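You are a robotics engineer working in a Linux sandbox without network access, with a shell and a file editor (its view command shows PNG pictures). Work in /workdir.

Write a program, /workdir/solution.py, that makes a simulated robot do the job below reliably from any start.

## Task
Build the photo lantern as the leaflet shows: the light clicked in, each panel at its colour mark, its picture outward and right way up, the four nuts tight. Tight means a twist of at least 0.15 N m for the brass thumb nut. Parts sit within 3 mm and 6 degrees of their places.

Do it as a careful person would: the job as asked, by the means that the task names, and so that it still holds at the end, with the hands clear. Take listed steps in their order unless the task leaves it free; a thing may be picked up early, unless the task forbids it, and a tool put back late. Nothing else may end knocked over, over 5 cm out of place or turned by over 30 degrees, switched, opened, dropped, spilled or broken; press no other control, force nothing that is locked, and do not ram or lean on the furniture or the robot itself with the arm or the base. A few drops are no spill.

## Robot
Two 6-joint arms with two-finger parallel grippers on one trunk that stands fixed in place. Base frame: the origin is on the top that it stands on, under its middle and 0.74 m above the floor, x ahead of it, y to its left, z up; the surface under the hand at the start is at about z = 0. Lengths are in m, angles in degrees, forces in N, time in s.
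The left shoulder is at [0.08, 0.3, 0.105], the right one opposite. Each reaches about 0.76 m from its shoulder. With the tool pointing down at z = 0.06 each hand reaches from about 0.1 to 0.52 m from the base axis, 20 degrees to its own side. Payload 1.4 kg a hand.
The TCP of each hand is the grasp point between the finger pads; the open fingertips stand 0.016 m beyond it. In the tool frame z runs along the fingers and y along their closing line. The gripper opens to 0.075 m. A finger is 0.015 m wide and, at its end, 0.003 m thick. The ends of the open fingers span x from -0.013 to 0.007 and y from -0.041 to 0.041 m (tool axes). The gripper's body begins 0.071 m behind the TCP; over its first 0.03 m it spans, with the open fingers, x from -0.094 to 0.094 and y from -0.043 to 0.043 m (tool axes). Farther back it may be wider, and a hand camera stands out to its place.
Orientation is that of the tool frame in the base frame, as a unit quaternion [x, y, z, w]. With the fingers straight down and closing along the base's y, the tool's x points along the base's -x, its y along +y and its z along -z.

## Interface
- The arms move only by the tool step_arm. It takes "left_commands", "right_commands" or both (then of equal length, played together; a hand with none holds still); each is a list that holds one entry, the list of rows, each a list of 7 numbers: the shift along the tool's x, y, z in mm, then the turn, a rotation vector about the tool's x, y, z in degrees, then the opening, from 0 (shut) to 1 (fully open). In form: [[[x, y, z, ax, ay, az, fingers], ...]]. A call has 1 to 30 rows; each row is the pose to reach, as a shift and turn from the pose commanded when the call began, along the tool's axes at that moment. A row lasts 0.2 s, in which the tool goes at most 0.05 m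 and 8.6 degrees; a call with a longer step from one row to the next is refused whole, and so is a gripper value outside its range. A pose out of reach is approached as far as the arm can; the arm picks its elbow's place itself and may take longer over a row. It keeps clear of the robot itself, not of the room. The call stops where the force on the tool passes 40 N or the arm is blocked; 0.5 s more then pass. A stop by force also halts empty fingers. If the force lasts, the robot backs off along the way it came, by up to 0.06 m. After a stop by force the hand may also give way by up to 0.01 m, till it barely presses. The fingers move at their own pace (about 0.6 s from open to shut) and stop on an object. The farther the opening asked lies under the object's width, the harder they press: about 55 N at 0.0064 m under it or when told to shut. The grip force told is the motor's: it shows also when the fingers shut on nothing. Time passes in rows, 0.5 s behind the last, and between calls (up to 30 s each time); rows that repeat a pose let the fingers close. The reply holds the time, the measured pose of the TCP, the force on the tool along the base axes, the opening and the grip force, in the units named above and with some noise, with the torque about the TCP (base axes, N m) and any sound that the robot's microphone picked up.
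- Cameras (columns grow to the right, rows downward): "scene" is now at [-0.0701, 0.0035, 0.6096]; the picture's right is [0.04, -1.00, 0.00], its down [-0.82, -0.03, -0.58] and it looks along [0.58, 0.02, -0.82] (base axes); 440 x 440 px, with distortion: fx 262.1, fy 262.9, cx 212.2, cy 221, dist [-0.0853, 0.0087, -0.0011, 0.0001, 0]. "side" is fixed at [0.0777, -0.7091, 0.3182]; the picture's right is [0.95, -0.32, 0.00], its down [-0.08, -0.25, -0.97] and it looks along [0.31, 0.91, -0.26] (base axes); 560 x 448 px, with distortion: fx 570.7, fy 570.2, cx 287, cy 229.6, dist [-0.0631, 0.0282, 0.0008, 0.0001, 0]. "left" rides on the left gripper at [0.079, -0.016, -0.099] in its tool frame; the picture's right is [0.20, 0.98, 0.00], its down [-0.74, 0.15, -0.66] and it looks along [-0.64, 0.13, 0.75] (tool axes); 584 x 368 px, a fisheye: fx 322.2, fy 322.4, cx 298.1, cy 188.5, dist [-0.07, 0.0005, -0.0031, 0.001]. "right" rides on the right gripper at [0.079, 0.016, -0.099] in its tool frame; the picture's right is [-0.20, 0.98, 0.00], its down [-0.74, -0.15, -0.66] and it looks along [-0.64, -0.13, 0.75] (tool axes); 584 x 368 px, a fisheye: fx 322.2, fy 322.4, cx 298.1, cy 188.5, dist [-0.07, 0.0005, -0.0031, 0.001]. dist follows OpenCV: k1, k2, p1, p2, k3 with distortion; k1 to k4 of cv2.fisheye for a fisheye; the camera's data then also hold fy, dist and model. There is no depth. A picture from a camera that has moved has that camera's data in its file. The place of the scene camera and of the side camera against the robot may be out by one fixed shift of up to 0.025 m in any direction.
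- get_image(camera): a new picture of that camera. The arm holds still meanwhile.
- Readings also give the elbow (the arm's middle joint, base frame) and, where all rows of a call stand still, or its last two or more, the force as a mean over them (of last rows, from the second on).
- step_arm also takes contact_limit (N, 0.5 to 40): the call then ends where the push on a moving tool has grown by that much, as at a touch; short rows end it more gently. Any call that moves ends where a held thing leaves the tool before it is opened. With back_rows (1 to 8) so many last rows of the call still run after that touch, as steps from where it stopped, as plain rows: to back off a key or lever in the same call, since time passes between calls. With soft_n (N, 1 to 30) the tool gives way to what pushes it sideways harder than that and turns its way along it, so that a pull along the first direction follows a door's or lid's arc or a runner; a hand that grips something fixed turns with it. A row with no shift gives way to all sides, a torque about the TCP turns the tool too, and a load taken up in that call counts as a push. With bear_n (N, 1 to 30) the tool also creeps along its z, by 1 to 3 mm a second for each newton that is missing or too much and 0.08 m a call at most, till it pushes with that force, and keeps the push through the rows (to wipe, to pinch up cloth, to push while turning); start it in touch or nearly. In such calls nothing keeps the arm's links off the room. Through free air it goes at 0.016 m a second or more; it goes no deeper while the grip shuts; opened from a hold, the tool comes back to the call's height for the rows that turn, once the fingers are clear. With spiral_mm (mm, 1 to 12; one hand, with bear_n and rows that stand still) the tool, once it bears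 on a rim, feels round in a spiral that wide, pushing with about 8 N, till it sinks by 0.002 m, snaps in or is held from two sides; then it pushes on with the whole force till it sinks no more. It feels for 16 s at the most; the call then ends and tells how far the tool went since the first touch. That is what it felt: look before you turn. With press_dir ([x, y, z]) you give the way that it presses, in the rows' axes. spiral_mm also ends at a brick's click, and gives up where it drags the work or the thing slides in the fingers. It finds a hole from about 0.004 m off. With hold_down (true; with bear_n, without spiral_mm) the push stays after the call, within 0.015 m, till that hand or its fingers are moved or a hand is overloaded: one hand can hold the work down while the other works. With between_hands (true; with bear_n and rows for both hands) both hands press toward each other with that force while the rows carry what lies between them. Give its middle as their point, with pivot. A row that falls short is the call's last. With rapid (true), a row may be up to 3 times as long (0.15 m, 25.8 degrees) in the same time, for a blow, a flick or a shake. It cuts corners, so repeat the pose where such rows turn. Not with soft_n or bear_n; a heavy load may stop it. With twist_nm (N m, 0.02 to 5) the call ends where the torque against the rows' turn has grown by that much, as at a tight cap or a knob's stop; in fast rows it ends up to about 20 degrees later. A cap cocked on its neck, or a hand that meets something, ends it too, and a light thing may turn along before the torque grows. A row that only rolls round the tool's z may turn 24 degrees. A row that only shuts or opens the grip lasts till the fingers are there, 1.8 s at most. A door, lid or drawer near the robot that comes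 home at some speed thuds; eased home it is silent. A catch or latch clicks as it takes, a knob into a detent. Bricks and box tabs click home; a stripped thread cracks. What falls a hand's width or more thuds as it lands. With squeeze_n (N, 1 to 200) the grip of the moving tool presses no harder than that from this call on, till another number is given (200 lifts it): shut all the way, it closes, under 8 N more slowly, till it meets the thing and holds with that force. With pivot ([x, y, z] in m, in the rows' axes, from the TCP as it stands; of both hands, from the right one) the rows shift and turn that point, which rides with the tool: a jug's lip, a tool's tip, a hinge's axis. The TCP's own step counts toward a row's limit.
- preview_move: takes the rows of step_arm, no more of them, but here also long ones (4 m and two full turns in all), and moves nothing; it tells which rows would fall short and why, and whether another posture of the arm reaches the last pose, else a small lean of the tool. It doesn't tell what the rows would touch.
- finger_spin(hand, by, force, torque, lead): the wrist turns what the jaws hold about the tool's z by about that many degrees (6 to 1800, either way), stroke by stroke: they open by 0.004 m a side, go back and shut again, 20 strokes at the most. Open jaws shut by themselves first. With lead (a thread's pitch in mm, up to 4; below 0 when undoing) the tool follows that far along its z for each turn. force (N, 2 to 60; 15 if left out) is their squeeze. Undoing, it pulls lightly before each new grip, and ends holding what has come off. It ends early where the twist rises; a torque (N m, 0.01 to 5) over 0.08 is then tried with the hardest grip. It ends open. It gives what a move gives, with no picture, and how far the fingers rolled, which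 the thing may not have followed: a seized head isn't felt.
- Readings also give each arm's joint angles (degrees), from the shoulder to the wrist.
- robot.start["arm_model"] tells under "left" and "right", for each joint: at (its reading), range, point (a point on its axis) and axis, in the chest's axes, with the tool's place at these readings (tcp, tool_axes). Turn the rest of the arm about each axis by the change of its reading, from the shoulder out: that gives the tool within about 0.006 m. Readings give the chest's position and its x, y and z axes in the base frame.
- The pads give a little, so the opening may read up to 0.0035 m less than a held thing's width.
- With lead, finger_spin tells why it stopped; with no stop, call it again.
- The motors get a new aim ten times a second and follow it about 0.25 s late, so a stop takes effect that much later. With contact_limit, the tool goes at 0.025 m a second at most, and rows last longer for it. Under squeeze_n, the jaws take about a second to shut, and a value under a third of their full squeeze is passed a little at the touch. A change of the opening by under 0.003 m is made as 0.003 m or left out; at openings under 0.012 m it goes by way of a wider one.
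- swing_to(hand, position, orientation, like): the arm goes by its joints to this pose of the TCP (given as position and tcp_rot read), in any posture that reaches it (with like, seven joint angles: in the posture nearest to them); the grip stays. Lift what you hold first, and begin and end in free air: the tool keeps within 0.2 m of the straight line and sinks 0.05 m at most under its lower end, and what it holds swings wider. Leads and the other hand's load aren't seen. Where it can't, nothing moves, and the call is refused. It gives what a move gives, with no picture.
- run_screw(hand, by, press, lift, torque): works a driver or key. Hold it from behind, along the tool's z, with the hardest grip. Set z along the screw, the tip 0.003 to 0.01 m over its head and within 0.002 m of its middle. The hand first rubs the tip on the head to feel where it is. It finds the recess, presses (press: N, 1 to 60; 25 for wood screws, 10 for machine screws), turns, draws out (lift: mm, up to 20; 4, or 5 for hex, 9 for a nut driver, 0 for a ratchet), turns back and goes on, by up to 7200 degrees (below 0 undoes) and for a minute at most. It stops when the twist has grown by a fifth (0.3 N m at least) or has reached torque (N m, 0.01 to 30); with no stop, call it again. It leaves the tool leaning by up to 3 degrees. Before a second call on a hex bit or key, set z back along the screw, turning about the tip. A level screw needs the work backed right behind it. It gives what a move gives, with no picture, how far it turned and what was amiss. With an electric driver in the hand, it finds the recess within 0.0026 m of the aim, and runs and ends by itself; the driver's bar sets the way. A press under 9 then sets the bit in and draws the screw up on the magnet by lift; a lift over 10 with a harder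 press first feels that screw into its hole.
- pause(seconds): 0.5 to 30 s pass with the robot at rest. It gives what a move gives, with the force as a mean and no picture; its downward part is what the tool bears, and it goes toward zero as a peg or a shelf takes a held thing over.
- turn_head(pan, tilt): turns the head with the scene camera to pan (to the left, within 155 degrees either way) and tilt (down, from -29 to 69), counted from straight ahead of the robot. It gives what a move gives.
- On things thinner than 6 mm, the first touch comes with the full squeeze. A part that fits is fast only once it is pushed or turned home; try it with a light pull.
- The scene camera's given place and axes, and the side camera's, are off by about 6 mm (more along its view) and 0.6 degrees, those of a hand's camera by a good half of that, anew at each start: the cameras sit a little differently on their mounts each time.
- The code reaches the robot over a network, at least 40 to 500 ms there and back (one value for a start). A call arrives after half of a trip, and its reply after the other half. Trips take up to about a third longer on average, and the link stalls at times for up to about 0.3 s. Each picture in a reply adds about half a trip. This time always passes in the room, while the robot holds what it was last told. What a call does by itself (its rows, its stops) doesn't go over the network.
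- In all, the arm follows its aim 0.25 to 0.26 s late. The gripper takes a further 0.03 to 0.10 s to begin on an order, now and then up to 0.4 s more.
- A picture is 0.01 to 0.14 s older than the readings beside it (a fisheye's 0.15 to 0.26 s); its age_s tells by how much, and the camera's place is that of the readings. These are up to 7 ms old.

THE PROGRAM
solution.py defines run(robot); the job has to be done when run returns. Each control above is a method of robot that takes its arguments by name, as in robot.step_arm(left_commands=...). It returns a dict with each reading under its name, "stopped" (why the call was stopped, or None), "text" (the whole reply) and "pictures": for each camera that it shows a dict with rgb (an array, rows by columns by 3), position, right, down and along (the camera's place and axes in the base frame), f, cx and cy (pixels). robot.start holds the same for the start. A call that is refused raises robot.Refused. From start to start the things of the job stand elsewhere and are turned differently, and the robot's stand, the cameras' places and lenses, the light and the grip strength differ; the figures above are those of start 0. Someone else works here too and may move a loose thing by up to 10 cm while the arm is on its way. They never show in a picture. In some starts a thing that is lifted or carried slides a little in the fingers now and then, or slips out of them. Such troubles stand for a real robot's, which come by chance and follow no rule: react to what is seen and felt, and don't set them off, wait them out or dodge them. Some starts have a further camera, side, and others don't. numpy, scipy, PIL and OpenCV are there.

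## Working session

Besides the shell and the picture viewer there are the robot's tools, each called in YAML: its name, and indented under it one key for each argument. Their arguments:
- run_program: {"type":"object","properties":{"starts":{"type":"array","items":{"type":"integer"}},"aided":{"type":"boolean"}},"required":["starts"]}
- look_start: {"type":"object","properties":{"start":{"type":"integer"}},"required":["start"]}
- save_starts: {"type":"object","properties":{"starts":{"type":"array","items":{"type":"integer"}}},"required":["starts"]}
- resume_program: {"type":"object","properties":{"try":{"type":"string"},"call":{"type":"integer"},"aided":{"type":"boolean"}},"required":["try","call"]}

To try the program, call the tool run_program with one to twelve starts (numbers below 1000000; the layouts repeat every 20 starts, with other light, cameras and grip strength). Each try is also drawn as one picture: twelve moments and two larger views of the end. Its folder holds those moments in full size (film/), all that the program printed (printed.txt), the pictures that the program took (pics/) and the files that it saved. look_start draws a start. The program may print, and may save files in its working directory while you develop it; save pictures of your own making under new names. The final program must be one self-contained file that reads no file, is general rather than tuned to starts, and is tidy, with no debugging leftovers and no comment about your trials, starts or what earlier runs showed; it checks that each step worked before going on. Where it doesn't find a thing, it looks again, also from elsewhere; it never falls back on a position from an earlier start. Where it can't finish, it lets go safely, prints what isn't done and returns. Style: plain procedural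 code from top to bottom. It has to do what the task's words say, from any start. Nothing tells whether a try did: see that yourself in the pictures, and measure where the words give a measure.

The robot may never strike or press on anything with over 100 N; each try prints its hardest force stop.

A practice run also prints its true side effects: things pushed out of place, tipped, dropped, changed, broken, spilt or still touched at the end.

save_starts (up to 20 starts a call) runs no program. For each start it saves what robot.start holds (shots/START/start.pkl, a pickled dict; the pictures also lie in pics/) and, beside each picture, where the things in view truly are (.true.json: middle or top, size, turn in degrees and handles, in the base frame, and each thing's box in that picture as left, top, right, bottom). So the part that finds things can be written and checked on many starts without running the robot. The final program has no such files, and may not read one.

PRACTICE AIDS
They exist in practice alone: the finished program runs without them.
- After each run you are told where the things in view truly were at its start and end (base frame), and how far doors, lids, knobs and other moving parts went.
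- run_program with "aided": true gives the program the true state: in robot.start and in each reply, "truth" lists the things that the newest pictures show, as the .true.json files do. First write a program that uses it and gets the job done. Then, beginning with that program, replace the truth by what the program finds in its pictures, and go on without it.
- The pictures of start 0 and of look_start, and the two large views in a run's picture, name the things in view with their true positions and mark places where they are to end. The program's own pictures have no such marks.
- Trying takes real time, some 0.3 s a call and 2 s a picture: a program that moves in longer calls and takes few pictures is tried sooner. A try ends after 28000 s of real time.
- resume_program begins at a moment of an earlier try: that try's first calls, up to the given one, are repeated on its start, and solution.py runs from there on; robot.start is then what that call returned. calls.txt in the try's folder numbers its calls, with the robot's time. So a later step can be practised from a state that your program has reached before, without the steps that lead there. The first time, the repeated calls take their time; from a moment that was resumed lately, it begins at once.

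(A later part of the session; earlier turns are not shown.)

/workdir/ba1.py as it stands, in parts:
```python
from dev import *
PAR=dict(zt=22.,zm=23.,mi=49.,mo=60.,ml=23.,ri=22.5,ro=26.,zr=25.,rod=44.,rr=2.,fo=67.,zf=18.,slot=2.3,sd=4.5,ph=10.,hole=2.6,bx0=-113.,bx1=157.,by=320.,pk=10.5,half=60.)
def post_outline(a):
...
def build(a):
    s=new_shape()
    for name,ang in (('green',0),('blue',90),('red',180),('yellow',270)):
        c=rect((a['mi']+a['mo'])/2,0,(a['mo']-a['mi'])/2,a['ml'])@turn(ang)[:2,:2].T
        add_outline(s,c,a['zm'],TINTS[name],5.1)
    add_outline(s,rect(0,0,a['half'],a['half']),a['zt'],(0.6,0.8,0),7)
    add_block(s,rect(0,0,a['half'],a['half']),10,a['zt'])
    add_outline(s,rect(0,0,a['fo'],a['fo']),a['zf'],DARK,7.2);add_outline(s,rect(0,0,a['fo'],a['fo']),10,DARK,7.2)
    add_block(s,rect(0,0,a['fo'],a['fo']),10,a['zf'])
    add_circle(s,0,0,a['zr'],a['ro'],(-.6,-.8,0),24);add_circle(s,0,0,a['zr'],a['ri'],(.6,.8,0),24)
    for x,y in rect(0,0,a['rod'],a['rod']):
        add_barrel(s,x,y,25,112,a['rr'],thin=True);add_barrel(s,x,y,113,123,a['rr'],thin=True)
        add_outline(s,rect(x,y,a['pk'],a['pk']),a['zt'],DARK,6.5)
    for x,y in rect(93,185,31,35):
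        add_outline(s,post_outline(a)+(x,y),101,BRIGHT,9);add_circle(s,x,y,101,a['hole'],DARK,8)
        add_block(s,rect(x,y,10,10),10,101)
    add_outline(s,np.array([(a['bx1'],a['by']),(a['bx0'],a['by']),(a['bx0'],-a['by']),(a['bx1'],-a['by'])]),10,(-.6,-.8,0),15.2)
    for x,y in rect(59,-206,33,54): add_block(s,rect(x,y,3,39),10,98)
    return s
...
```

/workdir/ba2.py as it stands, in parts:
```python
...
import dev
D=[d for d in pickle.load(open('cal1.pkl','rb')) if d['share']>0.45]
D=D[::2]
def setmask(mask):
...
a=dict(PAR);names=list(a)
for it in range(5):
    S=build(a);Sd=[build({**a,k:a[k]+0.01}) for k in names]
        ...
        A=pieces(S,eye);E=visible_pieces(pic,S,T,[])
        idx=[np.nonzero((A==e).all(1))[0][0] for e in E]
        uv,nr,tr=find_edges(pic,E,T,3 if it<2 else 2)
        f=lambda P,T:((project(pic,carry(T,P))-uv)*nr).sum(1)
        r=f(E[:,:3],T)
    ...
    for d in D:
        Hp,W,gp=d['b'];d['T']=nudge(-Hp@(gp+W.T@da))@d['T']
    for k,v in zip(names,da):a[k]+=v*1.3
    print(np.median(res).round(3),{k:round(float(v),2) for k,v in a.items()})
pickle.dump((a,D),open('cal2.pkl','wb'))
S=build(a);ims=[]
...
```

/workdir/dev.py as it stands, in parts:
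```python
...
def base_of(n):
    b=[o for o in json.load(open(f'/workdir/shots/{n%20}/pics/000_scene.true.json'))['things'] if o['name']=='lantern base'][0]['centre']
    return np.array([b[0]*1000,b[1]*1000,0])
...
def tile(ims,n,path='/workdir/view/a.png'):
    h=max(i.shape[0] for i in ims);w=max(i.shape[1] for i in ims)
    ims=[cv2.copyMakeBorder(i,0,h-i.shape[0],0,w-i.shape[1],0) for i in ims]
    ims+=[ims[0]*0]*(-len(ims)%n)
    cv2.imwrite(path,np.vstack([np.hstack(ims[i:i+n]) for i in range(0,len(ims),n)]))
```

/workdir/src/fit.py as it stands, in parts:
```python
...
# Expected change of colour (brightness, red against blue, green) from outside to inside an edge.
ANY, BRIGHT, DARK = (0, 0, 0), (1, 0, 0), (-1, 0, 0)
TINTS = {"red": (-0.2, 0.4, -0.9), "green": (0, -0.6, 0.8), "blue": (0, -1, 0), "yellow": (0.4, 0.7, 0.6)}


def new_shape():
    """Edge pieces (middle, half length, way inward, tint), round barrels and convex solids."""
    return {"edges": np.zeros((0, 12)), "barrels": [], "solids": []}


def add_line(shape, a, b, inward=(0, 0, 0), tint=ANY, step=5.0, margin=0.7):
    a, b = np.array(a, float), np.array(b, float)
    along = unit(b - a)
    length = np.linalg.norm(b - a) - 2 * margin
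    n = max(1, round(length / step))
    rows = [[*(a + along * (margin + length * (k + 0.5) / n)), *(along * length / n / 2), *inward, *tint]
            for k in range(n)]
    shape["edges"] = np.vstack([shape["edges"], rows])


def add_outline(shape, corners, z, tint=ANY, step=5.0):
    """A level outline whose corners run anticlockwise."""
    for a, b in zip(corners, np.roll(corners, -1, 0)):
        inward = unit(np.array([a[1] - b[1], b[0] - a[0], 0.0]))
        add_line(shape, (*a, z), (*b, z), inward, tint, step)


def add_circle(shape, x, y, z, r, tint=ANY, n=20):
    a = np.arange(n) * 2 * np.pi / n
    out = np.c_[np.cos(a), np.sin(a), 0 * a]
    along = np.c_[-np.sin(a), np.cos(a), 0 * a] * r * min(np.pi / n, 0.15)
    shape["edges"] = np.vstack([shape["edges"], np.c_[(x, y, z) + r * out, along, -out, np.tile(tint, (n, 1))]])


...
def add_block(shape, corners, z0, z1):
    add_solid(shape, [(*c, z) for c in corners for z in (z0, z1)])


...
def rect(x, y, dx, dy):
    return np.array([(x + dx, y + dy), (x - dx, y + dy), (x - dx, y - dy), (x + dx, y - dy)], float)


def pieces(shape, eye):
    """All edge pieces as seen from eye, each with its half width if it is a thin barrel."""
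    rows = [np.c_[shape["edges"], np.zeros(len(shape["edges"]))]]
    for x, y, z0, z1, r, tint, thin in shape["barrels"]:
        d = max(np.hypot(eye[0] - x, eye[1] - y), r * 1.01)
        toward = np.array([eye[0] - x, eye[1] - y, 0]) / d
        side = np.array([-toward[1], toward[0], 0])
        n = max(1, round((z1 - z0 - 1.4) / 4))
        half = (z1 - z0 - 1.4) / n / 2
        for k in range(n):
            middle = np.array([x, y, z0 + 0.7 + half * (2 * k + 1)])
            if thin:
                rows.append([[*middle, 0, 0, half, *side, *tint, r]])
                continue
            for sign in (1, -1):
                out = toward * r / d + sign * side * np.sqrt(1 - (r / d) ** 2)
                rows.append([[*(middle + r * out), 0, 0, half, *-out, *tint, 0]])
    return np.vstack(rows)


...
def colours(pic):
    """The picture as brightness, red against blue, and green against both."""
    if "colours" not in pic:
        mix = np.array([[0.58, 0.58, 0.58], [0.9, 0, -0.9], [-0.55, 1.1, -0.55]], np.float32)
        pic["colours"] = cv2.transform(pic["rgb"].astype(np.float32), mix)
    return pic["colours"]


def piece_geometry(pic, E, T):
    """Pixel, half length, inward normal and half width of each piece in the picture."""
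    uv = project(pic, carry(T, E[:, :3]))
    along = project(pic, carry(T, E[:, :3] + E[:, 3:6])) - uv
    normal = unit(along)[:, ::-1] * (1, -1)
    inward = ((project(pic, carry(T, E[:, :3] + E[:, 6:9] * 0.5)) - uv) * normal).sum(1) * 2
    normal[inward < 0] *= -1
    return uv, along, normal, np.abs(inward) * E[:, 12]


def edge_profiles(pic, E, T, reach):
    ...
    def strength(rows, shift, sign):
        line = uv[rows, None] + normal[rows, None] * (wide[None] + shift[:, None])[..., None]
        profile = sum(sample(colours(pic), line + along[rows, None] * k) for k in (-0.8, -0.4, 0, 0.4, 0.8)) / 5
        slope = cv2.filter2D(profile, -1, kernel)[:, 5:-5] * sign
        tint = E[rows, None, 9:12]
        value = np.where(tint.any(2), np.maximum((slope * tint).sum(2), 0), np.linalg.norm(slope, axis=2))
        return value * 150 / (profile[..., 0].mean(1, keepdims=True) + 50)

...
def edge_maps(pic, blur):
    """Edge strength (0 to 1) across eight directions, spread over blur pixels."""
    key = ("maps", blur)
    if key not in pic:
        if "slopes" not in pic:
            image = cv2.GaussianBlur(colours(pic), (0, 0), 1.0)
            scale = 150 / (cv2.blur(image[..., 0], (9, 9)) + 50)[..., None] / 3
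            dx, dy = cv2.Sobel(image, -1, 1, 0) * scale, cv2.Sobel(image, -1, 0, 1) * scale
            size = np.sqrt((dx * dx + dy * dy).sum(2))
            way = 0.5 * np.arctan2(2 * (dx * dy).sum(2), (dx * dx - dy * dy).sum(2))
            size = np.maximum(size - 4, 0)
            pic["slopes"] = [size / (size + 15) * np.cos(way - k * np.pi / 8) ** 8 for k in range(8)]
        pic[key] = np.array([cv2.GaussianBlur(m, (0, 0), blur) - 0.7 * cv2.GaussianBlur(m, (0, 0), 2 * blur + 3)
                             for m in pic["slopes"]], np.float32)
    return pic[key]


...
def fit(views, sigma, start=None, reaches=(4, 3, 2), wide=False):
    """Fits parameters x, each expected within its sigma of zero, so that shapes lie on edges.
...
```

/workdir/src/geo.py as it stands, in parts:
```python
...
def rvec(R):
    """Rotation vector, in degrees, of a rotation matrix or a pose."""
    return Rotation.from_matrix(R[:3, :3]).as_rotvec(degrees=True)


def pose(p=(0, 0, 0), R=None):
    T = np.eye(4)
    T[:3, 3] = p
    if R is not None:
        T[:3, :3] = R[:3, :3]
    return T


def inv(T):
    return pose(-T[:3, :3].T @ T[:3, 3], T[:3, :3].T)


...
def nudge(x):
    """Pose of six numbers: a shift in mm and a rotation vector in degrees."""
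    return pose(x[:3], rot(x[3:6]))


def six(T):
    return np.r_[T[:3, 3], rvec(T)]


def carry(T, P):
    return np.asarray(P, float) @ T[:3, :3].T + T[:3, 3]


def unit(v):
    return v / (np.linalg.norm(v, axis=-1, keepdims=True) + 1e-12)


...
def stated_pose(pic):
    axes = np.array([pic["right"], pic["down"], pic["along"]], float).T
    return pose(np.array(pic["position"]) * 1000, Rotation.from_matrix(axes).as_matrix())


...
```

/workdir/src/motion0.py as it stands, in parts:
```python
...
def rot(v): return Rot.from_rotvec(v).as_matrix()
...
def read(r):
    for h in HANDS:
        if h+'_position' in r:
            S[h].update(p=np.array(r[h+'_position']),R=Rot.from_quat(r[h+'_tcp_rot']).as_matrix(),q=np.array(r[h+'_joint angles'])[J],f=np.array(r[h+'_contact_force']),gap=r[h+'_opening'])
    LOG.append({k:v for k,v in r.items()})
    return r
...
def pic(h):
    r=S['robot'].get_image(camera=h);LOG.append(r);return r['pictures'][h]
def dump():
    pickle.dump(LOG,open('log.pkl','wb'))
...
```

View /workdir/view/a.png

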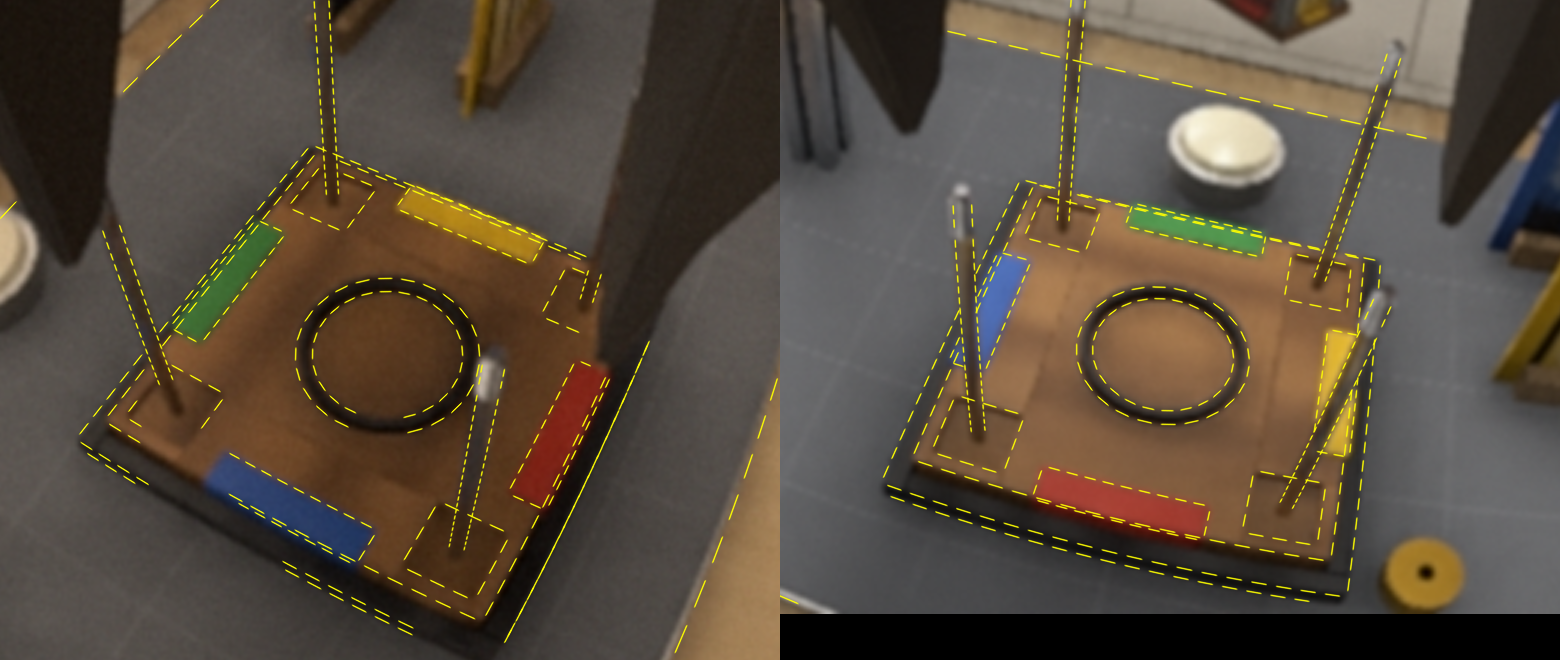

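```bash
cd /workdir; python3 - <<'E'
import re
s=open('src/fit.py').read()
s=s.replace('''"""Edge pieces (middle, half length, way inward, tint), round barrels and convex solids."""
    return {"edges": np.zeros((0, 12))''','''"""Edge pieces (middle, half length, way inward, tint, side), round barrels and convex solids."""
    return {"edges": np.zeros((0, 13))''')
s=s.replace('''ANY, BRIGHT, DARK = (0, 0, 0), (1, 0, 0), (-1, 0, 0)
''','''ANY, BRIGHT, DARK = (0, 0, 0), (1, 0, 0), (-1, 0, 0)
WARM, COOL = (0.6, 0.8, 0), (-0.6, -0.8, 0)
# An edge may count only where it lies on the far or on the near side of its body.
BOTH, FAR, NEAR = 0, 1, -1
''')
s=s.replace("tint=ANY, step=5.0, margin=0.7):","tint=ANY, step=5.0, side=BOTH, margin=0.7):").replace("*inward, *tint]\n","*inward, *tint, side]\n")
s=s.replace("def add_outline(shape, corners, z, tint=ANY, step=5.0):","def add_outline(shape, corners, z, tint=ANY, step=5.0, side=BOTH):").replace("inward, tint, step)","inward, tint, step, side)")
s=s.replace('''def add_circle(shape, x, y, z, r, tint=ANY, n=20):''','''def add_circle(shape, x, y, z, r, tint=ANY, n=20, side=BOTH):''').replace('''    shape["edges"] = np.vstack([shape["edges"], np.c_[(x, y, z) + r * out, along, -out, np.tile(tint, (n, 1))]])''','''    rows = np.c_[(x, y, z) + r * out, along, -out, np.tile((*tint, side), (n, 1))]
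    shape["edges"] = np.vstack([shape["edges"], rows])''')
s=s.replace('''    rows = [np.c_[shape["edges"], np.zeros(len(shape["edges"]))]]
''','''    E = shape["edges"]
    E = E[((eye - E[:, :3]) * E[:, 6:9]).sum(1) * E[:, 12] >= 0]
    rows = [np.c_[E[:, :12], np.zeros(len(E))]]
''')
s=s.replace('''        pic["colours"] = cv2.transform(pic["rgb"].astype(np.float32), mix)''','''        pic["colours"] = cv2.transform((pic["rgb"].astype(np.float32) / 255) ** GAMMA, mix)''').replace('"""The picture as brightness','"""The picture\'s light as brightness')
s=s.replace('''        return value * 150 / (profile[..., 0].mean(1, keepdims=True) + 50)''','''        return value * contrast_gain(profile[..., 0].mean(1, keepdims=True))''')
s=s.replace('''150 / (cv2.blur(image[..., 0], (9, 9)) + 50)[..., None] / 3''','''contrast_gain(cv2.blur(image[..., 0], (9, 9)))[..., None] / 3''')
s=s.replace('''def piece_geometry(''','''def contrast_gain(light):
    """Scales a step of light at this brightness so that shade and full light count alike."""
    level = (np.maximum(light, 0) / 1.74 + 0.002) ** (1 / GAMMA)
    return 255 / GAMMA * level ** (1 - GAMMA) * 150 / (444 * level + 50)


def piece_geometry(''')
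s=s.replace("BOTH, FAR, NEAR = 0, 1, -1\n","BOTH, FAR, NEAR = 0, 1, -1\nGAMMA = 2.2\n")
open('src/fit.py','w').write(s)
s=open('ba1.py').read()
s=s.replace("PAR=dict(zt=22.,zm=23.,mi=49.,mo=60.,ml=23.,ri=22.5,ro=26.,zr=25.,rod=44.,rr=2.,fo=67.,zf=18.,slot=2.3,sd=4.5,ph=10.,hole=2.6,bx0=-113.,bx1=157.,by=320.,pk=10.5,half=60.)","PAR=dict(zt=25.,zm=26.5,zmb=24.,mi=50.,mo=61.,ml=24.,ri=22.3,ro=26.,zr=28.,rod=45.,fo=67.8,zf=17.6,slot=2.,sd=4.,ph=10.2,hole=2.6,bx0=-110.5,bx1=154.6,by=317.5,pk=10.7,half=60.)").replace("a['rr']","2")
s=s.replace("add_outline(s,c,a['zm'],TINTS[name],5.1)","add_outline(s,c,a['zm'],TINTS[name],5.1,FAR);add_outline(s,c[1:]if 0 else c,a['zmb'],TINTS[name],5.1,NEAR)")
s=s.replace("(0.6,0.8,0),7)","WARM,7,FAR);add_outline(s,rect(0,0,a['half'],a['half']),a['zf'],WARM,7,NEAR)")
s=s.replace("add_block(s,rect(0,0,a['half'],a['half']),10,a['zt'])","add_block(s,rect(0,0,a['half'],a['half']),10,23.5)")
s=s.replace("a['zf'],DARK,7.2);add_outline(s,rect(0,0,a['fo'],a['fo']),10,DARK,7.2)","a['zf'],DARK,7.2,FAR);add_outline(s,rect(0,0,a['fo'],a['fo']),10,DARK,7.2,NEAR)")
s=s.replace("add_circle(s,0,0,a['zr'],a['ro'],(-.6,-.8,0),24);add_circle(s,0,0,a['zr'],a['ri'],(.6,.8,0),24)","add_circle(s,0,0,a['zr'],a['ro'],COOL,24,FAR);add_circle(s,0,0,a['zt'],a['ro'],COOL,24,NEAR);add_circle(s,0,0,a['zr'],a['ri'],WARM,24,NEAR);add_circle(s,0,0,a['zt'],a['ri'],WARM,24,FAR)")
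s=s.replace("10,(-.6,-.8,0),15.2)","10,DARK,15.2)").replace("DARK,6.5)","DARK,6.5,FAR)")
open('ba1.py','w').write(s)
s=open('ba2.py').read()
s=s.replace("D=[d for d in pickle.load(open('cal1.pkl','rb')) if d['share']>0.45]\nD=D[::2]","D=pickle.load(open('cal2.pkl','rb'))[1];dev.GAMMA=float(sys.argv[1])\nfor d in D:d['pic'].pop('colours',0)")
s=s.replace("        idx=[np.nonzero((A==e).all(1))[0][0] for e in E]\n","        idx=[np.nonzero((A==e).all(1))[0][0] for e in E]\n        if any(len(pieces(s,eye))!=len(A) for s in Sd): d['b']=None;continue\n")
s=s.replace("        Hp,W,gp=d['b']","        if d['b'] is None:continue\n        Hp,W,gp=d['b']").replace("range(5)","range(9)").replace("    print(np.median","    if it==8:print(np.median").replace("pickle.dump((a,D),open('cal2.pkl','wb'))","pickle.dump((a,D),open('cal3.pkl','wb'))")
open('ba2.py','w').write(s)
E
export OMP_NUM_THREADS=1; python3 ba2.py 1.0; python3 ba2.py 1.6;  python3 ba2.py 2.2
```

```text
0.156 {'zt': 25.46, 'zm': 26.32, 'zmb': 26.11, 'mi': 49.9, 'mo': 61.38, 'ml': 23.99, 'ri': 22.44, 'ro': 25.91, 'zr': 28.84, 'rod': 44.89, 'fo': 67.67, 'zf': 18.09, 'slot': 1.92, 'sd': 4.02, 'ph': 10.36, 'hole': 2.49, 'bx0': -110.5, 'bx1': 154.64, 'by': 317.41, 'pk': 10.69, 'half': 59.63}
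0.144 {'zt': 25.33, 'zm': 26.41, 'zmb': 26.12, 'mi': 49.92, 'mo': 61.03, 'ml': 23.91, 'ri': 22.3, 'ro': 26.06, 'zr': 29.13, 'rod': 44.89, 'fo': 67.81, 'zf': 17.94, 'slot': 2.06, 'sd': 3.98, 'ph': 10.21, 'hole': 2.69, 'bx0': -110.5, 'bx1': 154.79, 'by': 317.48, 'pk': 10.8, 'half': 59.59}
0.152 {'zt': 25.27, 'zm': 26.45, 'zmb': 26.12, 'mi': 49.94, 'mo': 60.77, 'ml': 23.86, 'ri': 22.15, 'ro': 26.19, 'zr': 29.31, 'rod': 44.88, 'fo': 67.92, 'zf': 17.85, 'slot': 2.18, 'sd': 3.94, 'ph': 10.09, 'hole': 2.83, 'bx0': -110.49, 'bx1': 154.95, 'by': 317.57, 'pk': 10.88, 'half': 59.52}
```

```bash
cd /workdir; sed -i 's/^GAMMA = 2.2/GAMMA = 2.0/' src/fit.py; cat > ba3.py <<'E'
from ba1 import *
import dev
a={'zt': 25.3, 'zm': 26.45, 'zmb': 26.1, 'mi': 49.95, 'mo': 60.85, 'ml': 23.9, 'ri': 22.2, 'ro': 26.15, 'zr': 29.25, 'rod': 44.92, 'fo': 67.9, 'zf': 17.9, 'slot': 2.15, 'sd': 3.95, 'ph': 10.12, 'hole': 2.8, 'bx0': -110.5, 'bx1': 154.9, 'by': 317.5, 'pk': 10.85, 'half': 59.55}
D=[d for d in pickle.load(open('cal1.pkl','rb')) if d['share']>0.4]
def setmask(mask):
    def ip(pic,uv,border=4):
        ok=(uv[:,0]>4)&(uv[:,0]<579)&(uv[:,1]>4)&(uv[:,1]<363)&(np.hypot(uv[:,0]-298,uv[:,1]-188)<315)
        u=np.clip(uv.round().astype(int),0,(583,367));return ok&(mask[u[:,1],u[:,0]]==0)
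    dev.in_picture=ip
S=build(a);out=[]
for d in D:
    pic,T=d['pic'],d['T'];setmask(d['mask'])
    for k in range(2):
        x,C,share,cnt=fit([(pic,S,lambda x:nudge(x)@T,[])],[10,10,10,3,3,3],reaches=(5,3,2) if k==0 else (2,2));T=nudge(x)@T
    pic.pop('colours')
    out.append(dict(n=d['n'],h=d['h'],T=T,C=C,share=share,cnt=cnt,stated=stated_pose(pic),last={k:v for k,v in d['last'].items() if k not in('pictures','truth')}))
pickle.dump(out,open('cal4.pkl','wb'))
print(np.percentile([o['share'] for o in out],[0,5,50,95]),np.median([np.sqrt(np.diag(o['C'])) for o in out],0))
E
export OMP_NUM_THREADS=1; python3 ba3.py; cat > kcal.py <<'E'
from dev import *
D=pickle.load(open('cal4.pkl','rb'));J=[0,1,3,4,5,6]
def arm(st,h):
    m=st['arm_model'][h];c=np.array(st['chest position'])
    return dict(q0=np.array(m['at'])[J],pt=(np.array(m['point'])[J]+c)*1000,ax=unit(np.array(m['axis'])[J]),T0=pose((np.array(m['tcp'])+c)*1000,Rotation.from_matrix(np.array(m['tool_axes']).T).as_matrix()))
def fk(a,q,full=False):
    T=np.eye(4);P=[];A=[]
    for i in range(6):
        P.append(carry(T,a['pt'][i]));A.append(T[:3,:3]@a['ax'][i])
        R=rot(a['ax'][i]*(q[i]-a['q0'][i]));T=T@pose(a['pt'][i]-R@a['pt'][i],R)
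    return (T@a['T0'],np.array(P),np.array(A)) if full else T@a['T0']
def ik(a,T,q):
    q=np.array(q,float)
    for it in range(20):
        T1,P,A=fk(a,q,True);e=np.r_[T[:3,3]-T1[:3,3],np.radians(rvec(T@inv(T1)))]
        q+=np.degrees(np.linalg.solve(np.vstack([np.cross(A,T1[:3,3]-P).T,A.T]),e))
        if np.abs(e).max()<1e-5:break
    return q
def groups():
  for n in (0,1,2,4,7):
    st=pickle.load(open(f'shots/{n}/start.pkl','rb'))
    for h in ('left','right'):
        a=arm(st,h);M0=inv(a['T0'])@stated_pose(st['pictures'][h])
        G=[d for d in D if d['n']==n and d['h']==h and d['cnt']>110 and d['share']>0.6]
        for d in G:
            d['q']=ik(a,d['stated']@inv(M0),np.array(d['last'][h+'_joint angles'])[J]);d['cam']=pose(base_of(n))@inv(d['T'])
        yield n,h,a,M0,G
if __name__=='__main__':
  for n,h,a,M0,G in groups():
    if n<2:continue
    def res(x):
        return np.array([six(inv(fk(a,d['q']+x[:6])@M0@nudge(x[6:12]))@d['cam']) for d in G])
    s=least_squares(lambda x:np.r_[(res(x)/[1,1,1,.3,.3,.3]).ravel(),x[6:9]/3,x[9:]/0.5],np.zeros(12));r=res(s.x)
    print(n,h,len(G),'dq',s.x[:6],'mount',s.x[6:],'rms',r.std(0))
    if n==2 and h=='left':
        for d in G: print(d['q'].round(0),ik(a,d['cam']@inv(M0@nudge(s.x[6:])),d['q'])-d['q'], np.abs(d['q']-np.array(d['last'][h+'_joint angles'])[J]).max().round(2))
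E
python3 kcal.py
```

```text
[0.61 0.74 0.83 0.88] [0.33 0.48 0.2  0.09 0.06 0.05]
2 left 28 dq [ 0.72 -0.82  1.2  -1.21  0.21 -1.73] mount [-1.79  0.49  3.35 -0.25  0.25  0.35] rms [0.94 0.84 1.45 0.17 0.17 0.21]
[34.  2. 91. 74. 83. -1.] [ 0.58 -0.67  1.24 -1.42  0.29 -1.73] 0.07
[ 37.   2.  89.  76.  86. -22.] [ 0.76 -0.46  1.04 -1.3   0.34 -1.49] 0.08
[45.  3. 86. 80. 96.  6.] [ 0.56 -0.53  1.27 -1.42  0.11 -1.77] 0.09
[36.  5. 81. 83. 87. 44.] [ 0.71 -0.77  1.4  -1.45  0.1  -1.91] 0.05
[  3. -35. 116.  77.  82. -42.] [ 0.82 -1.25  1.22 -1.14  0.12 -1.85] 0.15
[  1.  -6.  99.  72.  92. -47.] [ 0.17 -1.01  1.27 -1.05 -0.53 -2.12] 0.13
[  9. -16. 104.  82.  92.  35.] [ 0.45 -1.2   1.3  -1.08 -0.08 -1.72] 0.07
[ 50. -24. 117.  59. 104. 114.] [ 0.87 -0.69  1.17 -1.21  0.33 -1.74] 0.18
[46. -7. 99. 70. 98. 45.] [ 0.83 -0.62  1.21 -1.32  0.15 -1.87] 0.07
[ 41.  -6.  95.  76.  92. -58.] [ 1.24 -0.47  0.98 -1.19  0.46 -1.36] 0.16
[40. 10. 78. 84. 91. 35.] [ 0.71 -0.74  1.52 -1.57  0.06 -1.88] 0.09
[ -6. -13. 102.  80.  85.  -2.] [ 0.35 -1.31  1.29 -0.96 -0.04 -2.07] 0.09
[ -1. -16. 103.  75.  91.  -2.] [ 0.09 -1.19  1.17 -0.87 -0.16 -2.05] 0.12
[ 6. -9. 98. 83. 92.  4.] [ 0.29 -1.21  1.39 -1.12 -0.07 -1.85] 0.09
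[ 48. -13. 105.  67. 100.  53.] [ 0.6  -0.55  1.14 -1.27  0.14 -1.89] 0.07
[ 51.  -9. 101.  69. 102.  28.] [ 0.75 -0.35  1.   -1.21  0.24 -1.58] 0.08
[ 37. -17. 106.  67.  87. -26.] [ 1.33 -0.67  1.11 -1.31  0.7  -1.4 ] 0.09
[ 53. -14. 104.  68. 104.  87.] [ 0.7  -0.59  1.22 -1.3   0.15 -1.8 ] 0.08
[  6. -18. 107.  72.  83. -37.] [ 0.73 -1.16  1.28 -1.15  0.21 -1.83] 0.07
[ 30. -48. 126.  75. 105. -52.] [ 2.37 -1.5   1.11 -0.66  1.07 -0.09] 0.38
[ -8. -26. 112.  75.  86. -12.] [ 0.45 -1.44  1.23 -0.83  0.02 -2.02] 0.03
[43.  2. 88. 77. 93. 15.] [ 0.59 -0.56  1.23 -1.38  0.13 -1.77] 0.07
[46.  1. 87. 80. 96. 48.] [ 0.56 -0.69  1.46 -1.5   0.05 -1.81] 0.11
[ 34. -17. 107.  67.  84. -86.] [ 1.37 -0.53  0.84 -1.11  0.71 -1.45] 0.11
[ 40.  -9. 101.  69.  90. -26.] [ 0.87 -0.48  0.98 -1.23  0.46 -1.51] 0.13
[  8. -29. 117.  71.  89. -89.] [ 1.23 -1.23  1.22 -1.05  0.41 -1.31] 0.14
[ 12. -25. 110.  84.  96.  25.] [ 0.79 -1.27  1.23 -0.92 -0.03 -1.41] 0.06
[  7.  -8.  99.  74.  82. -30.] [ 0.65 -1.14  1.39 -1.25  0.17 -1.88] 0.06
2 right 27 dq [-1.79  0.89 -0.01  2.04 -2.36 -0.47] mount [ 1.52  1.55 -3.68  0.11 -0.11 -0.23] rms [1.3  0.97 1.11 0.22 0.19 0.16]
4 left 28 dq [0.91 0.15 0.13 0.22 2.19 0.37] mount [-1.28  0.96 -2.49 -0.16  0.08  0.18] rms [0.75 0.77 0.86 0.19 0.16 0.14]
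4 right 25 dq [ 2.18 -1.99  2.69 -4.18  0.63  0.93] mount [ -1.66   2.83 -13.25  -0.46   0.05   0.14] rms [2.79 3.02 3.13 0.34 0.22 0.32]
7 left 28 dq [ 2.72 -2.47  3.7  -5.2   2.17  2.63] mount [  2.55   3.16 -11.62  -0.24   0.17  -0.03] rms [3.14 3.59 3.82 0.42 0.22 0.37]
7 right 26 dq [-0.58  1.06  0.08  1.44  1.19  0.51] mount [ 3.33 -3.27 -3.38 -0.17  0.39  0.05] rms [1.38 1.25 1.01 0.25 0.2  0.22]
```

```bash
cd /workdir; cat > kcal2.py <<'E'
from kcal import *
for n,h,a,M0,G in groups():
    if (n,h) in ((7,'left'),):
        for d in G[:22]:
            Tr=d['stated']@inv(M0);Tt=d['cam']@inv(M0)
            print(d['q'].round(0),Tr[:3,3].round(0),'dp',(Tt[:3,3]-Tr[:3,3]).round(1),'rot base',rvec(Tt@inv(Tr)).round(1),'tool',rvec(inv(Tr)@Tt).round(1))
    if n<2: continue
    out=[]
    for name,k,f in (('base rot+shift',6,lambda d,x:(lambda T:pose(T[:3,3]+x[:3],rot(x[3:6])@T[:3,:3]))(fk(a,d['q']))),
        ('joints+shift',9,lambda d,x:pose(x[6:9])@fk(a,d['q']+x[:6])),
        ('joints rot only+shift',9,lambda d,x:pose(fk(a,d['q'])[:3,3]+x[6:9],fk(a,d['q']+x[:6]))),
        ('joints rot,joints pos',12,lambda d,x:pose(fk(a,d['q']+x[6:12])[:3,3],fk(a,d['q']+x[:6]))),
        ('joints+base6',12,lambda d,x:nudge(x[6:12])@fk(a,d['q']+x[:6])),
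        ):
        res=lambda x:np.array([six(inv(f(d,x[6:])@M0@nudge(x[:6]))@d['cam']) for d in G])
        s=least_squares(lambda x:np.r_[(res(x)/[1,1,1,.3,.3,.3]).ravel(),x[:3]/3,x[3:6]/0.5,x[6:]/20],np.zeros(6+k));r=res(s.x)
        out.append(f"{name}: {np.linalg.norm(r[:,:3].std(0)):.2f}/{np.linalg.norm(r[:,3:].std(0)):.2f}")
    print(n,h,*out,sep=' | ')
E
python3 kcal2.py
```

```text
2 | left | base rot+shift: 0.85/0.34 | joints+shift: 0.87/0.29 | joints rot only+shift: 1.05/0.29 | joints rot,joints pos: 1.67/0.30 | joints+base6: 0.74/0.25
2 | right | base rot+shift: 2.77/0.89 | joints+shift: 1.02/0.32 | joints rot only+shift: 3.27/0.32 | joints rot,joints pos: 1.74/0.32 | joints+base6: 0.81/0.20
4 | left | base rot+shift: 1.85/0.54 | joints+shift: 1.04/0.28 | joints rot only+shift: 1.57/0.28 | joints rot,joints pos: 1.24/0.28 | joints+base6: 0.66/0.19
4 | right | base rot+shift: 3.72/0.99 | joints+shift: 0.80/0.31 | joints rot only+shift: 4.07/0.31 | joints rot,joints pos: 3.83/0.36 | joints+base6: 0.84/0.27
[40.  9. 83. 75. 83. -1.] [293.  81. 177.] dp [-5.8 -5.9  2.4] rot base [-1.6 -4.1  0.7] tool [-1.6 -4.1  0.2]
[ 43.  10.  81.  77.  86. -22.] [298.  84. 181.] dp [-5.1 -6.3  3.5] rot base [-1.9 -4.   0.8] tool [-2.9 -3.4 -0.2]
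[50. 11. 77. 81. 95.  6.] [272.  63. 190.] dp [-8.9 -8.5  2.1] rot base [-2.3 -3.7  0.7] tool [-1.1 -4.2 -0.7]
[42. 13. 72. 85. 87. 44.] [277.  49. 205.] dp [-10.3  -9.3   2.1] rot base [-1.8 -4.   0.4] tool [ 1.9 -4.   0.1]
[ 13. -32. 115.  76.  81. -42.] [230. 264. 178.] dp [-2.1  2.6  6.1] rot base [-0.5 -4.7  0.5] tool [-3.7 -3.   0.5]
[  9.  -6.  99.  72.  92. -47.] [336. 295. 176.] dp [-3.1  2.   7.2] rot base [-0.2 -4.6  0.5] tool [-3.8 -2.7 -0.5]
[ 20. -14. 103.  81.  92.  35.] [247. 209. 183.] dp [-6.6 -4.2  3.8] rot base [-0.7 -4.5  0.7] tool [ 1.7 -4.2 -0.7]
[ 54. -17. 112.  57. 103. 112.] [245.  36. 186.] dp [-14.2 -12.9   9.8] rot base [-2.9 -3.2  0.6] tool [ 4.2  0.5 -1. ]
[51.  0. 92. 69. 98. 44.] [253.  50. 178.] dp [-12.2 -10.4   3.8] rot base [-2.5 -3.6  0.5] tool [ 1.9 -3.9 -0.6]
[ 47.   1.  88.  76.  91. -58.] [302. 102. 198.] dp [-4.7 -8.7  7.1] rot base [-2.2 -3.8  0.6] tool [-4.3 -1.1 -0.3]
[ 50. -15. 107.  61.  94.  10.] [238.  96. 176.] dp [-9.8 -7.4  5.6] rot base [-2.5 -3.6  0.8] tool [-0.6 -4.3 -0.5]
[  9. -17. 105.  75.  92. -19.] [280. 285. 185.] dp [-4.7  1.7  5.8] rot base [-0.1 -4.7  0.5] tool [-2.2 -4.1 -0.5]
[16. -7. 97. 82. 92.  9.] [271. 237. 184.] dp [-5.8 -1.1  3.2] rot base [-0.3 -4.7  0.7] tool [-0.3 -4.7 -0.7]
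[ 2.  6. 87. 75. 88. 82.] [394. 240. 178.] dp [-5.4 -3.8  6.7] rot base [ 0.3 -4.4  0.3] tool [ 4.3 -1.1 -0.1]
[53. -6. 99. 65. 99. 52.] [241.  52. 178.] dp [-12.4 -10.1   4.9] rot base [-2.6 -3.4  0.6] tool [ 2.4 -3.5 -0.8]
[ 55.  -2.  94.  68. 102.  26.] [243.  62. 176.] dp [-11.4  -9.8   3.5] rot base [-2.7 -3.4  0.8] tool [ 0.5 -4.2 -1.2]
[ 43. -10. 101.  66.  87. -26.] [271. 116. 182.] dp [-6.6 -6.4  6. ] rot base [-2.1 -4.   0.6] tool [-3.1 -3.3  0.1]
[ 57.  -7.  99.  67. 104.  86.] [234.  30. 190.] dp [-14.6 -13.    6.1] rot base [-2.9 -3.2  0.5] tool [ 3.9 -1.5 -1. ]
[ 15. -15. 105.  71.  83. -37.] [295. 243. 177.] dp [-3.   1.2  6.2] rot base [-0.4 -4.6  0.5] tool [-3.5 -3.1  0.3]
[ 39. -46. 126.  73. 104. -55.] [218. 270. 178.] dp [-6.  -3.4 10.5] rot base [-3.2 -4.6  0.6] tool [-4.8 -2.6 -1.7]
[  3. -26. 112.  75.  86. -12.] [242. 288. 178.] dp [-5.6  3.6  4.9] rot base [ 0.4 -4.6  0.5] tool [-1.7 -4.4  0. ]
[48. 10. 79. 78. 93. 14.] [272.  61. 185.] dp [-9.1 -8.3  2.2] rot base [-2.2 -3.8  0.7] tool [-0.4 -4.3 -0.6]
7 | left | base rot+shift: 4.75/1.10 | joints+shift: 1.27/0.42 | joints rot only+shift: 5.67/0.45 | joints rot,joints pos: 5.03/0.45 | joints+base6: 0.83/0.27
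7 | right | base rot+shift: 3.14/0.67 | joints+shift: 1.20/0.40 | joints rot only+shift: 3.32/0.39 | joints rot,joints pos: 1.90/0.40 | joints+base6: 0.83/0.19
```

```bash
cd /workdir; cat > kcal3.py <<'E'
from kcal import *
for n,h,a,M0,G in groups():
    if n<2: continue
    for i,d in enumerate(G):
        T,P,A=fk(a,d['q'],True);ms=[(P[1]+P[2])/2,(P[2]+P[3])/2,P[4],carry(T,(0,0,-100))];mm=[1.2,1.0,0.6,0.8]
        d['tau']=np.array([sum(m*np.cross(c-P[j],(0,0,-9.81e-3))@A[j] for k,(m,c) in enumerate(zip(mm,ms)) if k+1>=j or k==3) for j in range(6)])
        d['dir']=np.tanh((d['q']-G[i-1]['q'])/1.0) if i else np.zeros(6)
        d['L']=np.linalg.cholesky(np.linalg.inv(d['C']+np.diag([.2,.2,.2,.05,.05,.05])**2)).T
    qm=np.mean([d['q'] for d in G],0);tm=np.mean([d['tau'] for d in G],0)
    print(n,h)
    for name,sg,f in (
        ('joints+shift',[3]*6+[20]*3,lambda d,x:pose(x[6:9])@fk(a,d['q']+x[:6])),
        ('+base6',[3]*6+[20]*3+[2]*3,lambda d,x:nudge(x[6:12])@fk(a,d['q']+x[:6])),
        ('+gain',[3]*6+[20]*3+[2]*6,lambda d,x:pose(x[6:9])@fk(a,d['q']+x[:6]+x[9:15]*(d['q']-qm)/100)),
        ('+flex',[3]*6+[20]*3+[1]*6,lambda d,x:pose(x[6:9])@fk(a,d['q']+x[:6]+x[9:15]*(d['tau']-tm))),
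        ('+lash',[3]*6+[20]*3+[1]*6,lambda d,x:pose(x[6:9])@fk(a,d['q']+x[:6]+x[9:15]*d['dir'])),
        ('+base6+lash',[3]*6+[20]*3+[2]*3+[1]*6,lambda d,x:nudge(x[6:12])@fk(a,d['q']+x[:6]+x[12:18]*d['dir'])),
        ('+flex+lash',[3]*6+[20]*3+[1]*12,lambda d,x:pose(x[6:9])@fk(a,d['q']+x[:6]+x[9:15]*(d['tau']-tm)+x[15:21]*d['dir'])),
        ):
        def res(x): return [inv(d['cam'])@f(d,x[6:])@M0@nudge(x[:6]) for d in G]
        sg=np.r_[3,3,3,.4,.4,.4,sg]
        s=least_squares(lambda x:np.r_[np.concatenate([d['L']@six(e) for d,e in zip(G,res(x))]),x/sg],np.zeros(len(sg)),loss='soft_l1')
        r=np.array([six(M0@e@inv(M0)) for e in res(s.x)])
        print(f"   {name:12s} cost {s.cost:5.0f} tcp {np.linalg.norm(r[:,:3].std(0)):.2f}/{np.linalg.norm(r[:,3:].std(0)):.2f}",(s.x.round(1) if name=='+base6' else s.x[15:].round(2)) if name in('+base6','+base6+lash','+flex') else '')
E
python3 kcal3.py
```

```text
2 left
   joints+shift cost   165 tcp 0.83/0.30 
   +base6       cost   115 tcp 0.62/0.27 [-1.3  0.4  4.9 -0.1  0.2  0.3 -0.2 -0.2 -0.1 -0.5 -0.5 -2.6 -2.1 -1.4 -4.9  0.3 -0.4  0.2]
   +gain        cost   126 tcp 0.81/0.24 
   +flex        cost   118 tcp 0.70/0.24 [0.   0.12 0.31 0.22 0.84 0.06]
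   +lash        cost   123 tcp 0.71/0.26 
   +base6+lash  cost    66 tcp 0.48/0.22 [ 0.19 -0.5   0.17 -0.15 -0.01 -0.02 -0.03 -0.07 -0.05]
   +flex+lash   cost    83 tcp 0.60/0.20 
2 right
   joints+shift cost   190 tcp 1.39/0.34 
   +base6       cost   107 tcp 0.88/0.20 [ 2.2  0.9 -3.5  0.  -0.1 -0.2 -0.9  0.2  0.3  2.4 -3.3  0.7 11.8 -6.8 -6.4 -0.9 -0.9  0.1]
   +gain        cost   118 tcp 1.14/0.20 
   +flex        cost   122 tcp 1.15/0.21 [0.   0.14 0.16 0.68 1.41 0.54]
   +lash        cost   133 tcp 1.13/0.29 
   +base6+lash  cost    59 tcp 0.69/0.16 [-0.69 -0.87  0.11 -0.14  0.01  0.02  0.01 -0.04 -0.03]
   +flex+lash   cost    81 tcp 0.96/0.16 
4 left
   joints+shift cost   159 tcp 1.03/0.29 
   +base6       cost    85 tcp 0.59/0.20 [-0.9  1.9 -4.1 -0.1  0.1  0.1  0.2  0.  -0.2  0.9  1.5  0.1  2.4 -1.4 -6.6  0.3 -0.6 -0.2]
   +gain        cost   130 tcp 1.00/0.26 
   +flex        cost   120 tcp 0.93/0.26 [-0.    0.08  0.32  0.19  1.01 -0.24]
   +lash        cost   126 tcp 0.93/0.27 
   +base6+lash  cost    47 tcp 0.41/0.15 [ 0.05 -0.81 -0.23 -0.14 -0.01 -0.01 -0.02 -0.06 -0.04]
   +flex+lash   cost    95 tcp 0.86/0.22 
4 right
   joints+shift cost   122 tcp 0.80/0.32 
   +base6       cost   101 tcp 0.71/0.26 [ -3.3   1.2  -9.7  -0.4   0.1   0.1   0.1  -0.2   0.4  -3.9  -0.7  -1.3 -13.8   2.3  -0.8  -0.4  -0.2  -0.5]
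   +gain        cost    91 tcp 0.75/0.21 
   +flex        cost    89 tcp 0.78/0.21 [-0.    0.09  0.23  0.14  0.98 -0.23]
   +lash        cost    98 tcp 0.76/0.30 
   +base6+lash  cost    74 tcp 0.66/0.24 [-0.35 -0.22 -0.52 -0.12  0.02 -0.   -0.   -0.07 -0.02]
   +flex+lash   cost    73 tcp 0.71/0.19 
7 left
   joints+shift cost   227 tcp 1.10/0.45 
   +base6       cost   106 tcp 0.63/0.28 [  3.1  -0.   -4.7   0.    0.2   0.    0.5   0.5  -0.6  -3.5   0.5   0.5 -13.3  -0.1  -6.1   0.1  -1.    0.4]
   +gain        cost   182 tcp 1.12/0.39 
   +flex        cost   167 tcp 1.04/0.38 [-0.    0.12  0.4   0.06  1.1   0.53]
   +lash        cost   201 tcp 1.06/0.43 
   +base6+lash  cost    70 tcp 0.53/0.24 [ 0.01 -1.15  0.35 -0.12 -0.   -0.03 -0.03 -0.06 -0.03]
   +flex+lash   cost   148 tcp 0.97/0.35 
7 right
   joints+shift cost   266 tcp 1.49/0.42 
   +base6       cost   103 tcp 0.85/0.19 [ 3.4 -4.6 -2.8 -0.2  0.3  0.1 -0.5  0.5  1.4  1.5 -0.   1.1 11.5 -2.1 -2.9 -0.4 -1.5  0.3]
   +gain        cost   185 tcp 1.46/0.31 
   +flex        cost   197 tcp 1.43/0.34 [-0.    0.14  0.11  1.11  1.86  0.28]
   +lash        cost   205 tcp 1.14/0.39 
   +base6+lash  cost    53 tcp 0.60/0.16 [-0.29 -1.45  0.32 -0.14 -0.01 -0.03 -0.02 -0.07 -0.03]
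   +flex+lash   cost   152 tcp 1.18/0.32 
```

```bash
cd /workdir
cat > kcal4.py <<'E'
from kcal import *
GG=[g for g in groups() if g[0]>=2]
for n,h,a,M0,G in GG:
    for i,d in enumerate(G):
        T,P,A=fk(a,d['q'],True);ms=[(P[1]+P[2])/2,(P[2]+P[3])/2,P[4],carry(T,(0,0,-100))];mm=[1.2,1.0,0.6,0.8]
        d['tau']=np.array([sum(m*np.cross(c-P[j],(0,0,-9.81e-3))@A[j] for k,(m,c) in enumerate(zip(mm,ms)) if k+1>=j or k==3) for j in range(6)])
        d['dir']=np.tanh((d['q']-G[i-1]['q'])/1.0) if i else np.zeros(6)
        d['L']=np.linalg.cholesky(np.linalg.inv(d['C']+np.diag([.2,.2,.2,.05,.05,.05])**2)).T
sg=np.r_[3,3,3,.4,.4,.4,[3]*6,[20]*3,[2]*3]
def res(g,x,y):
    n,h,a,M0,G=g;c=pose((300,0,100))
    return [inv(d['cam'])@c@nudge(x[12:18])@inv(c)@fk(a,d['q']+x[6:12]+y[:6]*d['dir']+y[6:12]*d['tau']+y[12:18]*np.tanh(d['tau']/0.05))@M0@nudge(x[:6]) for d in G]
def r1(g,x,y): return np.r_[np.concatenate([d['L']@six(e) for d,e in zip(g[4],res(g,x,y))]),x/sg]
X=np.zeros((6,18));y=np.zeros(18);sy=np.r_[[.3]*6,[1]*6,1e-3,1e-3,1e-3,.2,.2,.2]
for it in range(5):
    rows=[];R=[]
    for k,g in enumerate(GG):
        r=r1(g,X[k],y);Jm=np.zeros((len(r),126))
        Jm[:,18*k:18*k+18]=np.array([(r1(g,X[k]+e*1e-3,y)-r)/1e-3 for e in np.eye(18)]).T
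        Jm[:,108:]=np.array([(r1(g,X[k],y+e*1e-3)-r)/1e-3 for e in np.eye(18)]).T
        w=(1+r**2/4)**-0.25 if it else 1+0*r;rows.append(Jm*w[:,None]);R.append(r*w)
    rows.append(np.c_[np.zeros((18,108)),np.diag(1/sy)]);R.append(y/sy)
    dx=-np.linalg.lstsq(np.vstack(rows),np.concatenate(R),rcond=None)[0];X+=dx[:108].reshape(6,18);y+=dx[108:]
print('lash',y[:6],'flex',y[6:12],'glash',y[12:])
for k,g in enumerate(GG):
    r=np.array([six(g[3]@e@inv(g[3])) for e in res(g,X[k],y)])
    print(g[0],g[1],round((r1(g,X[k],y)**2).sum()/2),X[k].round(1),r.std(0))
print(GG[0][3].round(4),GG[1][3].round(4),GG[2][3].round(4))
E
OMP_NUM_THREADS=1 python3 kcal4.py
```

```text
lash [-0.13 -0.02 -0.01 -0.01 -0.06 -0.02] flex [0.   0.06 0.14 0.1  0.54 0.49] glash [ 0.    0.   -0.   -0.01 -0.01 -0.  ]
2 left 94 [-1.3  0.3  4.3  0.   0.2  0.3 -0.1 -0.3 -0.3 -0.9 -0.3 -2.6 -2.6 -1.2 -0.1  0.1 -0.5  0.2] [0.19 0.3  0.3  0.13 0.1  0.08]
2 right 57 [ 2.3  1.2 -4.5  0.1 -0.2 -0.2 -0.9 -0.2 -0.4  2.4 -2.9  0.9 10.  -3.2 -2.3 -0.5 -0.7  0.3] [0.27 0.31 0.5  0.06 0.07 0.05]
4 left 54 [-1.1  1.2 -3.9  0.   0.1  0.1  0.4 -0.1 -0.   0.   1.7  0.1  1.4 -2.7  2.7 -0.  -0.7 -0.1] [0.18 0.23 0.3  0.09 0.08 0.06]
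4 right 121 [ -3.2   0.4  -9.6  -0.3   0.    0.1   0.3  -0.4  -0.4  -3.8  -0.5  -1.3 -13.5   0.4   1.4  -0.2  -0.2  -0.6] [0.27 0.44 0.46 0.09 0.12 0.1 ]
7 left 113 [  2.9  -0.6  -4.7   0.1   0.2   0.    0.6   0.3  -0.5  -4.2   0.7   0.5 -15.3   1.7   3.9  -0.1  -1.1   0.4] [0.22 0.35 0.32 0.09 0.15 0.07]
7 right 64 [ 3.5 -4.7 -3.7 -0.1  0.3  0.1 -0.3  0.   0.5  1.8  0.3  1.2  9.7  1.3  3.8 -0.2 -1.4  0.3] [0.29 0.31 0.45 0.05 0.08 0.08]
[[  0.2   -0.74  -0.64  78.55]
 [  0.98   0.15   0.13 -16.43]
 [  0.    -0.66   0.75 -99.64]
 [  0.     0.     0.     1.  ]] [[ -0.2   -0.74  -0.64  79.67]
 [  0.98  -0.15  -0.13  16.82]
 [  0.    -0.66   0.75 -99.79]
 [  0.     0.     0.     1.  ]] [[  0.2   -0.74  -0.64  79.16]
 [  0.98   0.15   0.14 -15.99]
 [ -0.    -0.66   0.75 -99.62]
 [  0.     0.     0.     1.  ]]
```

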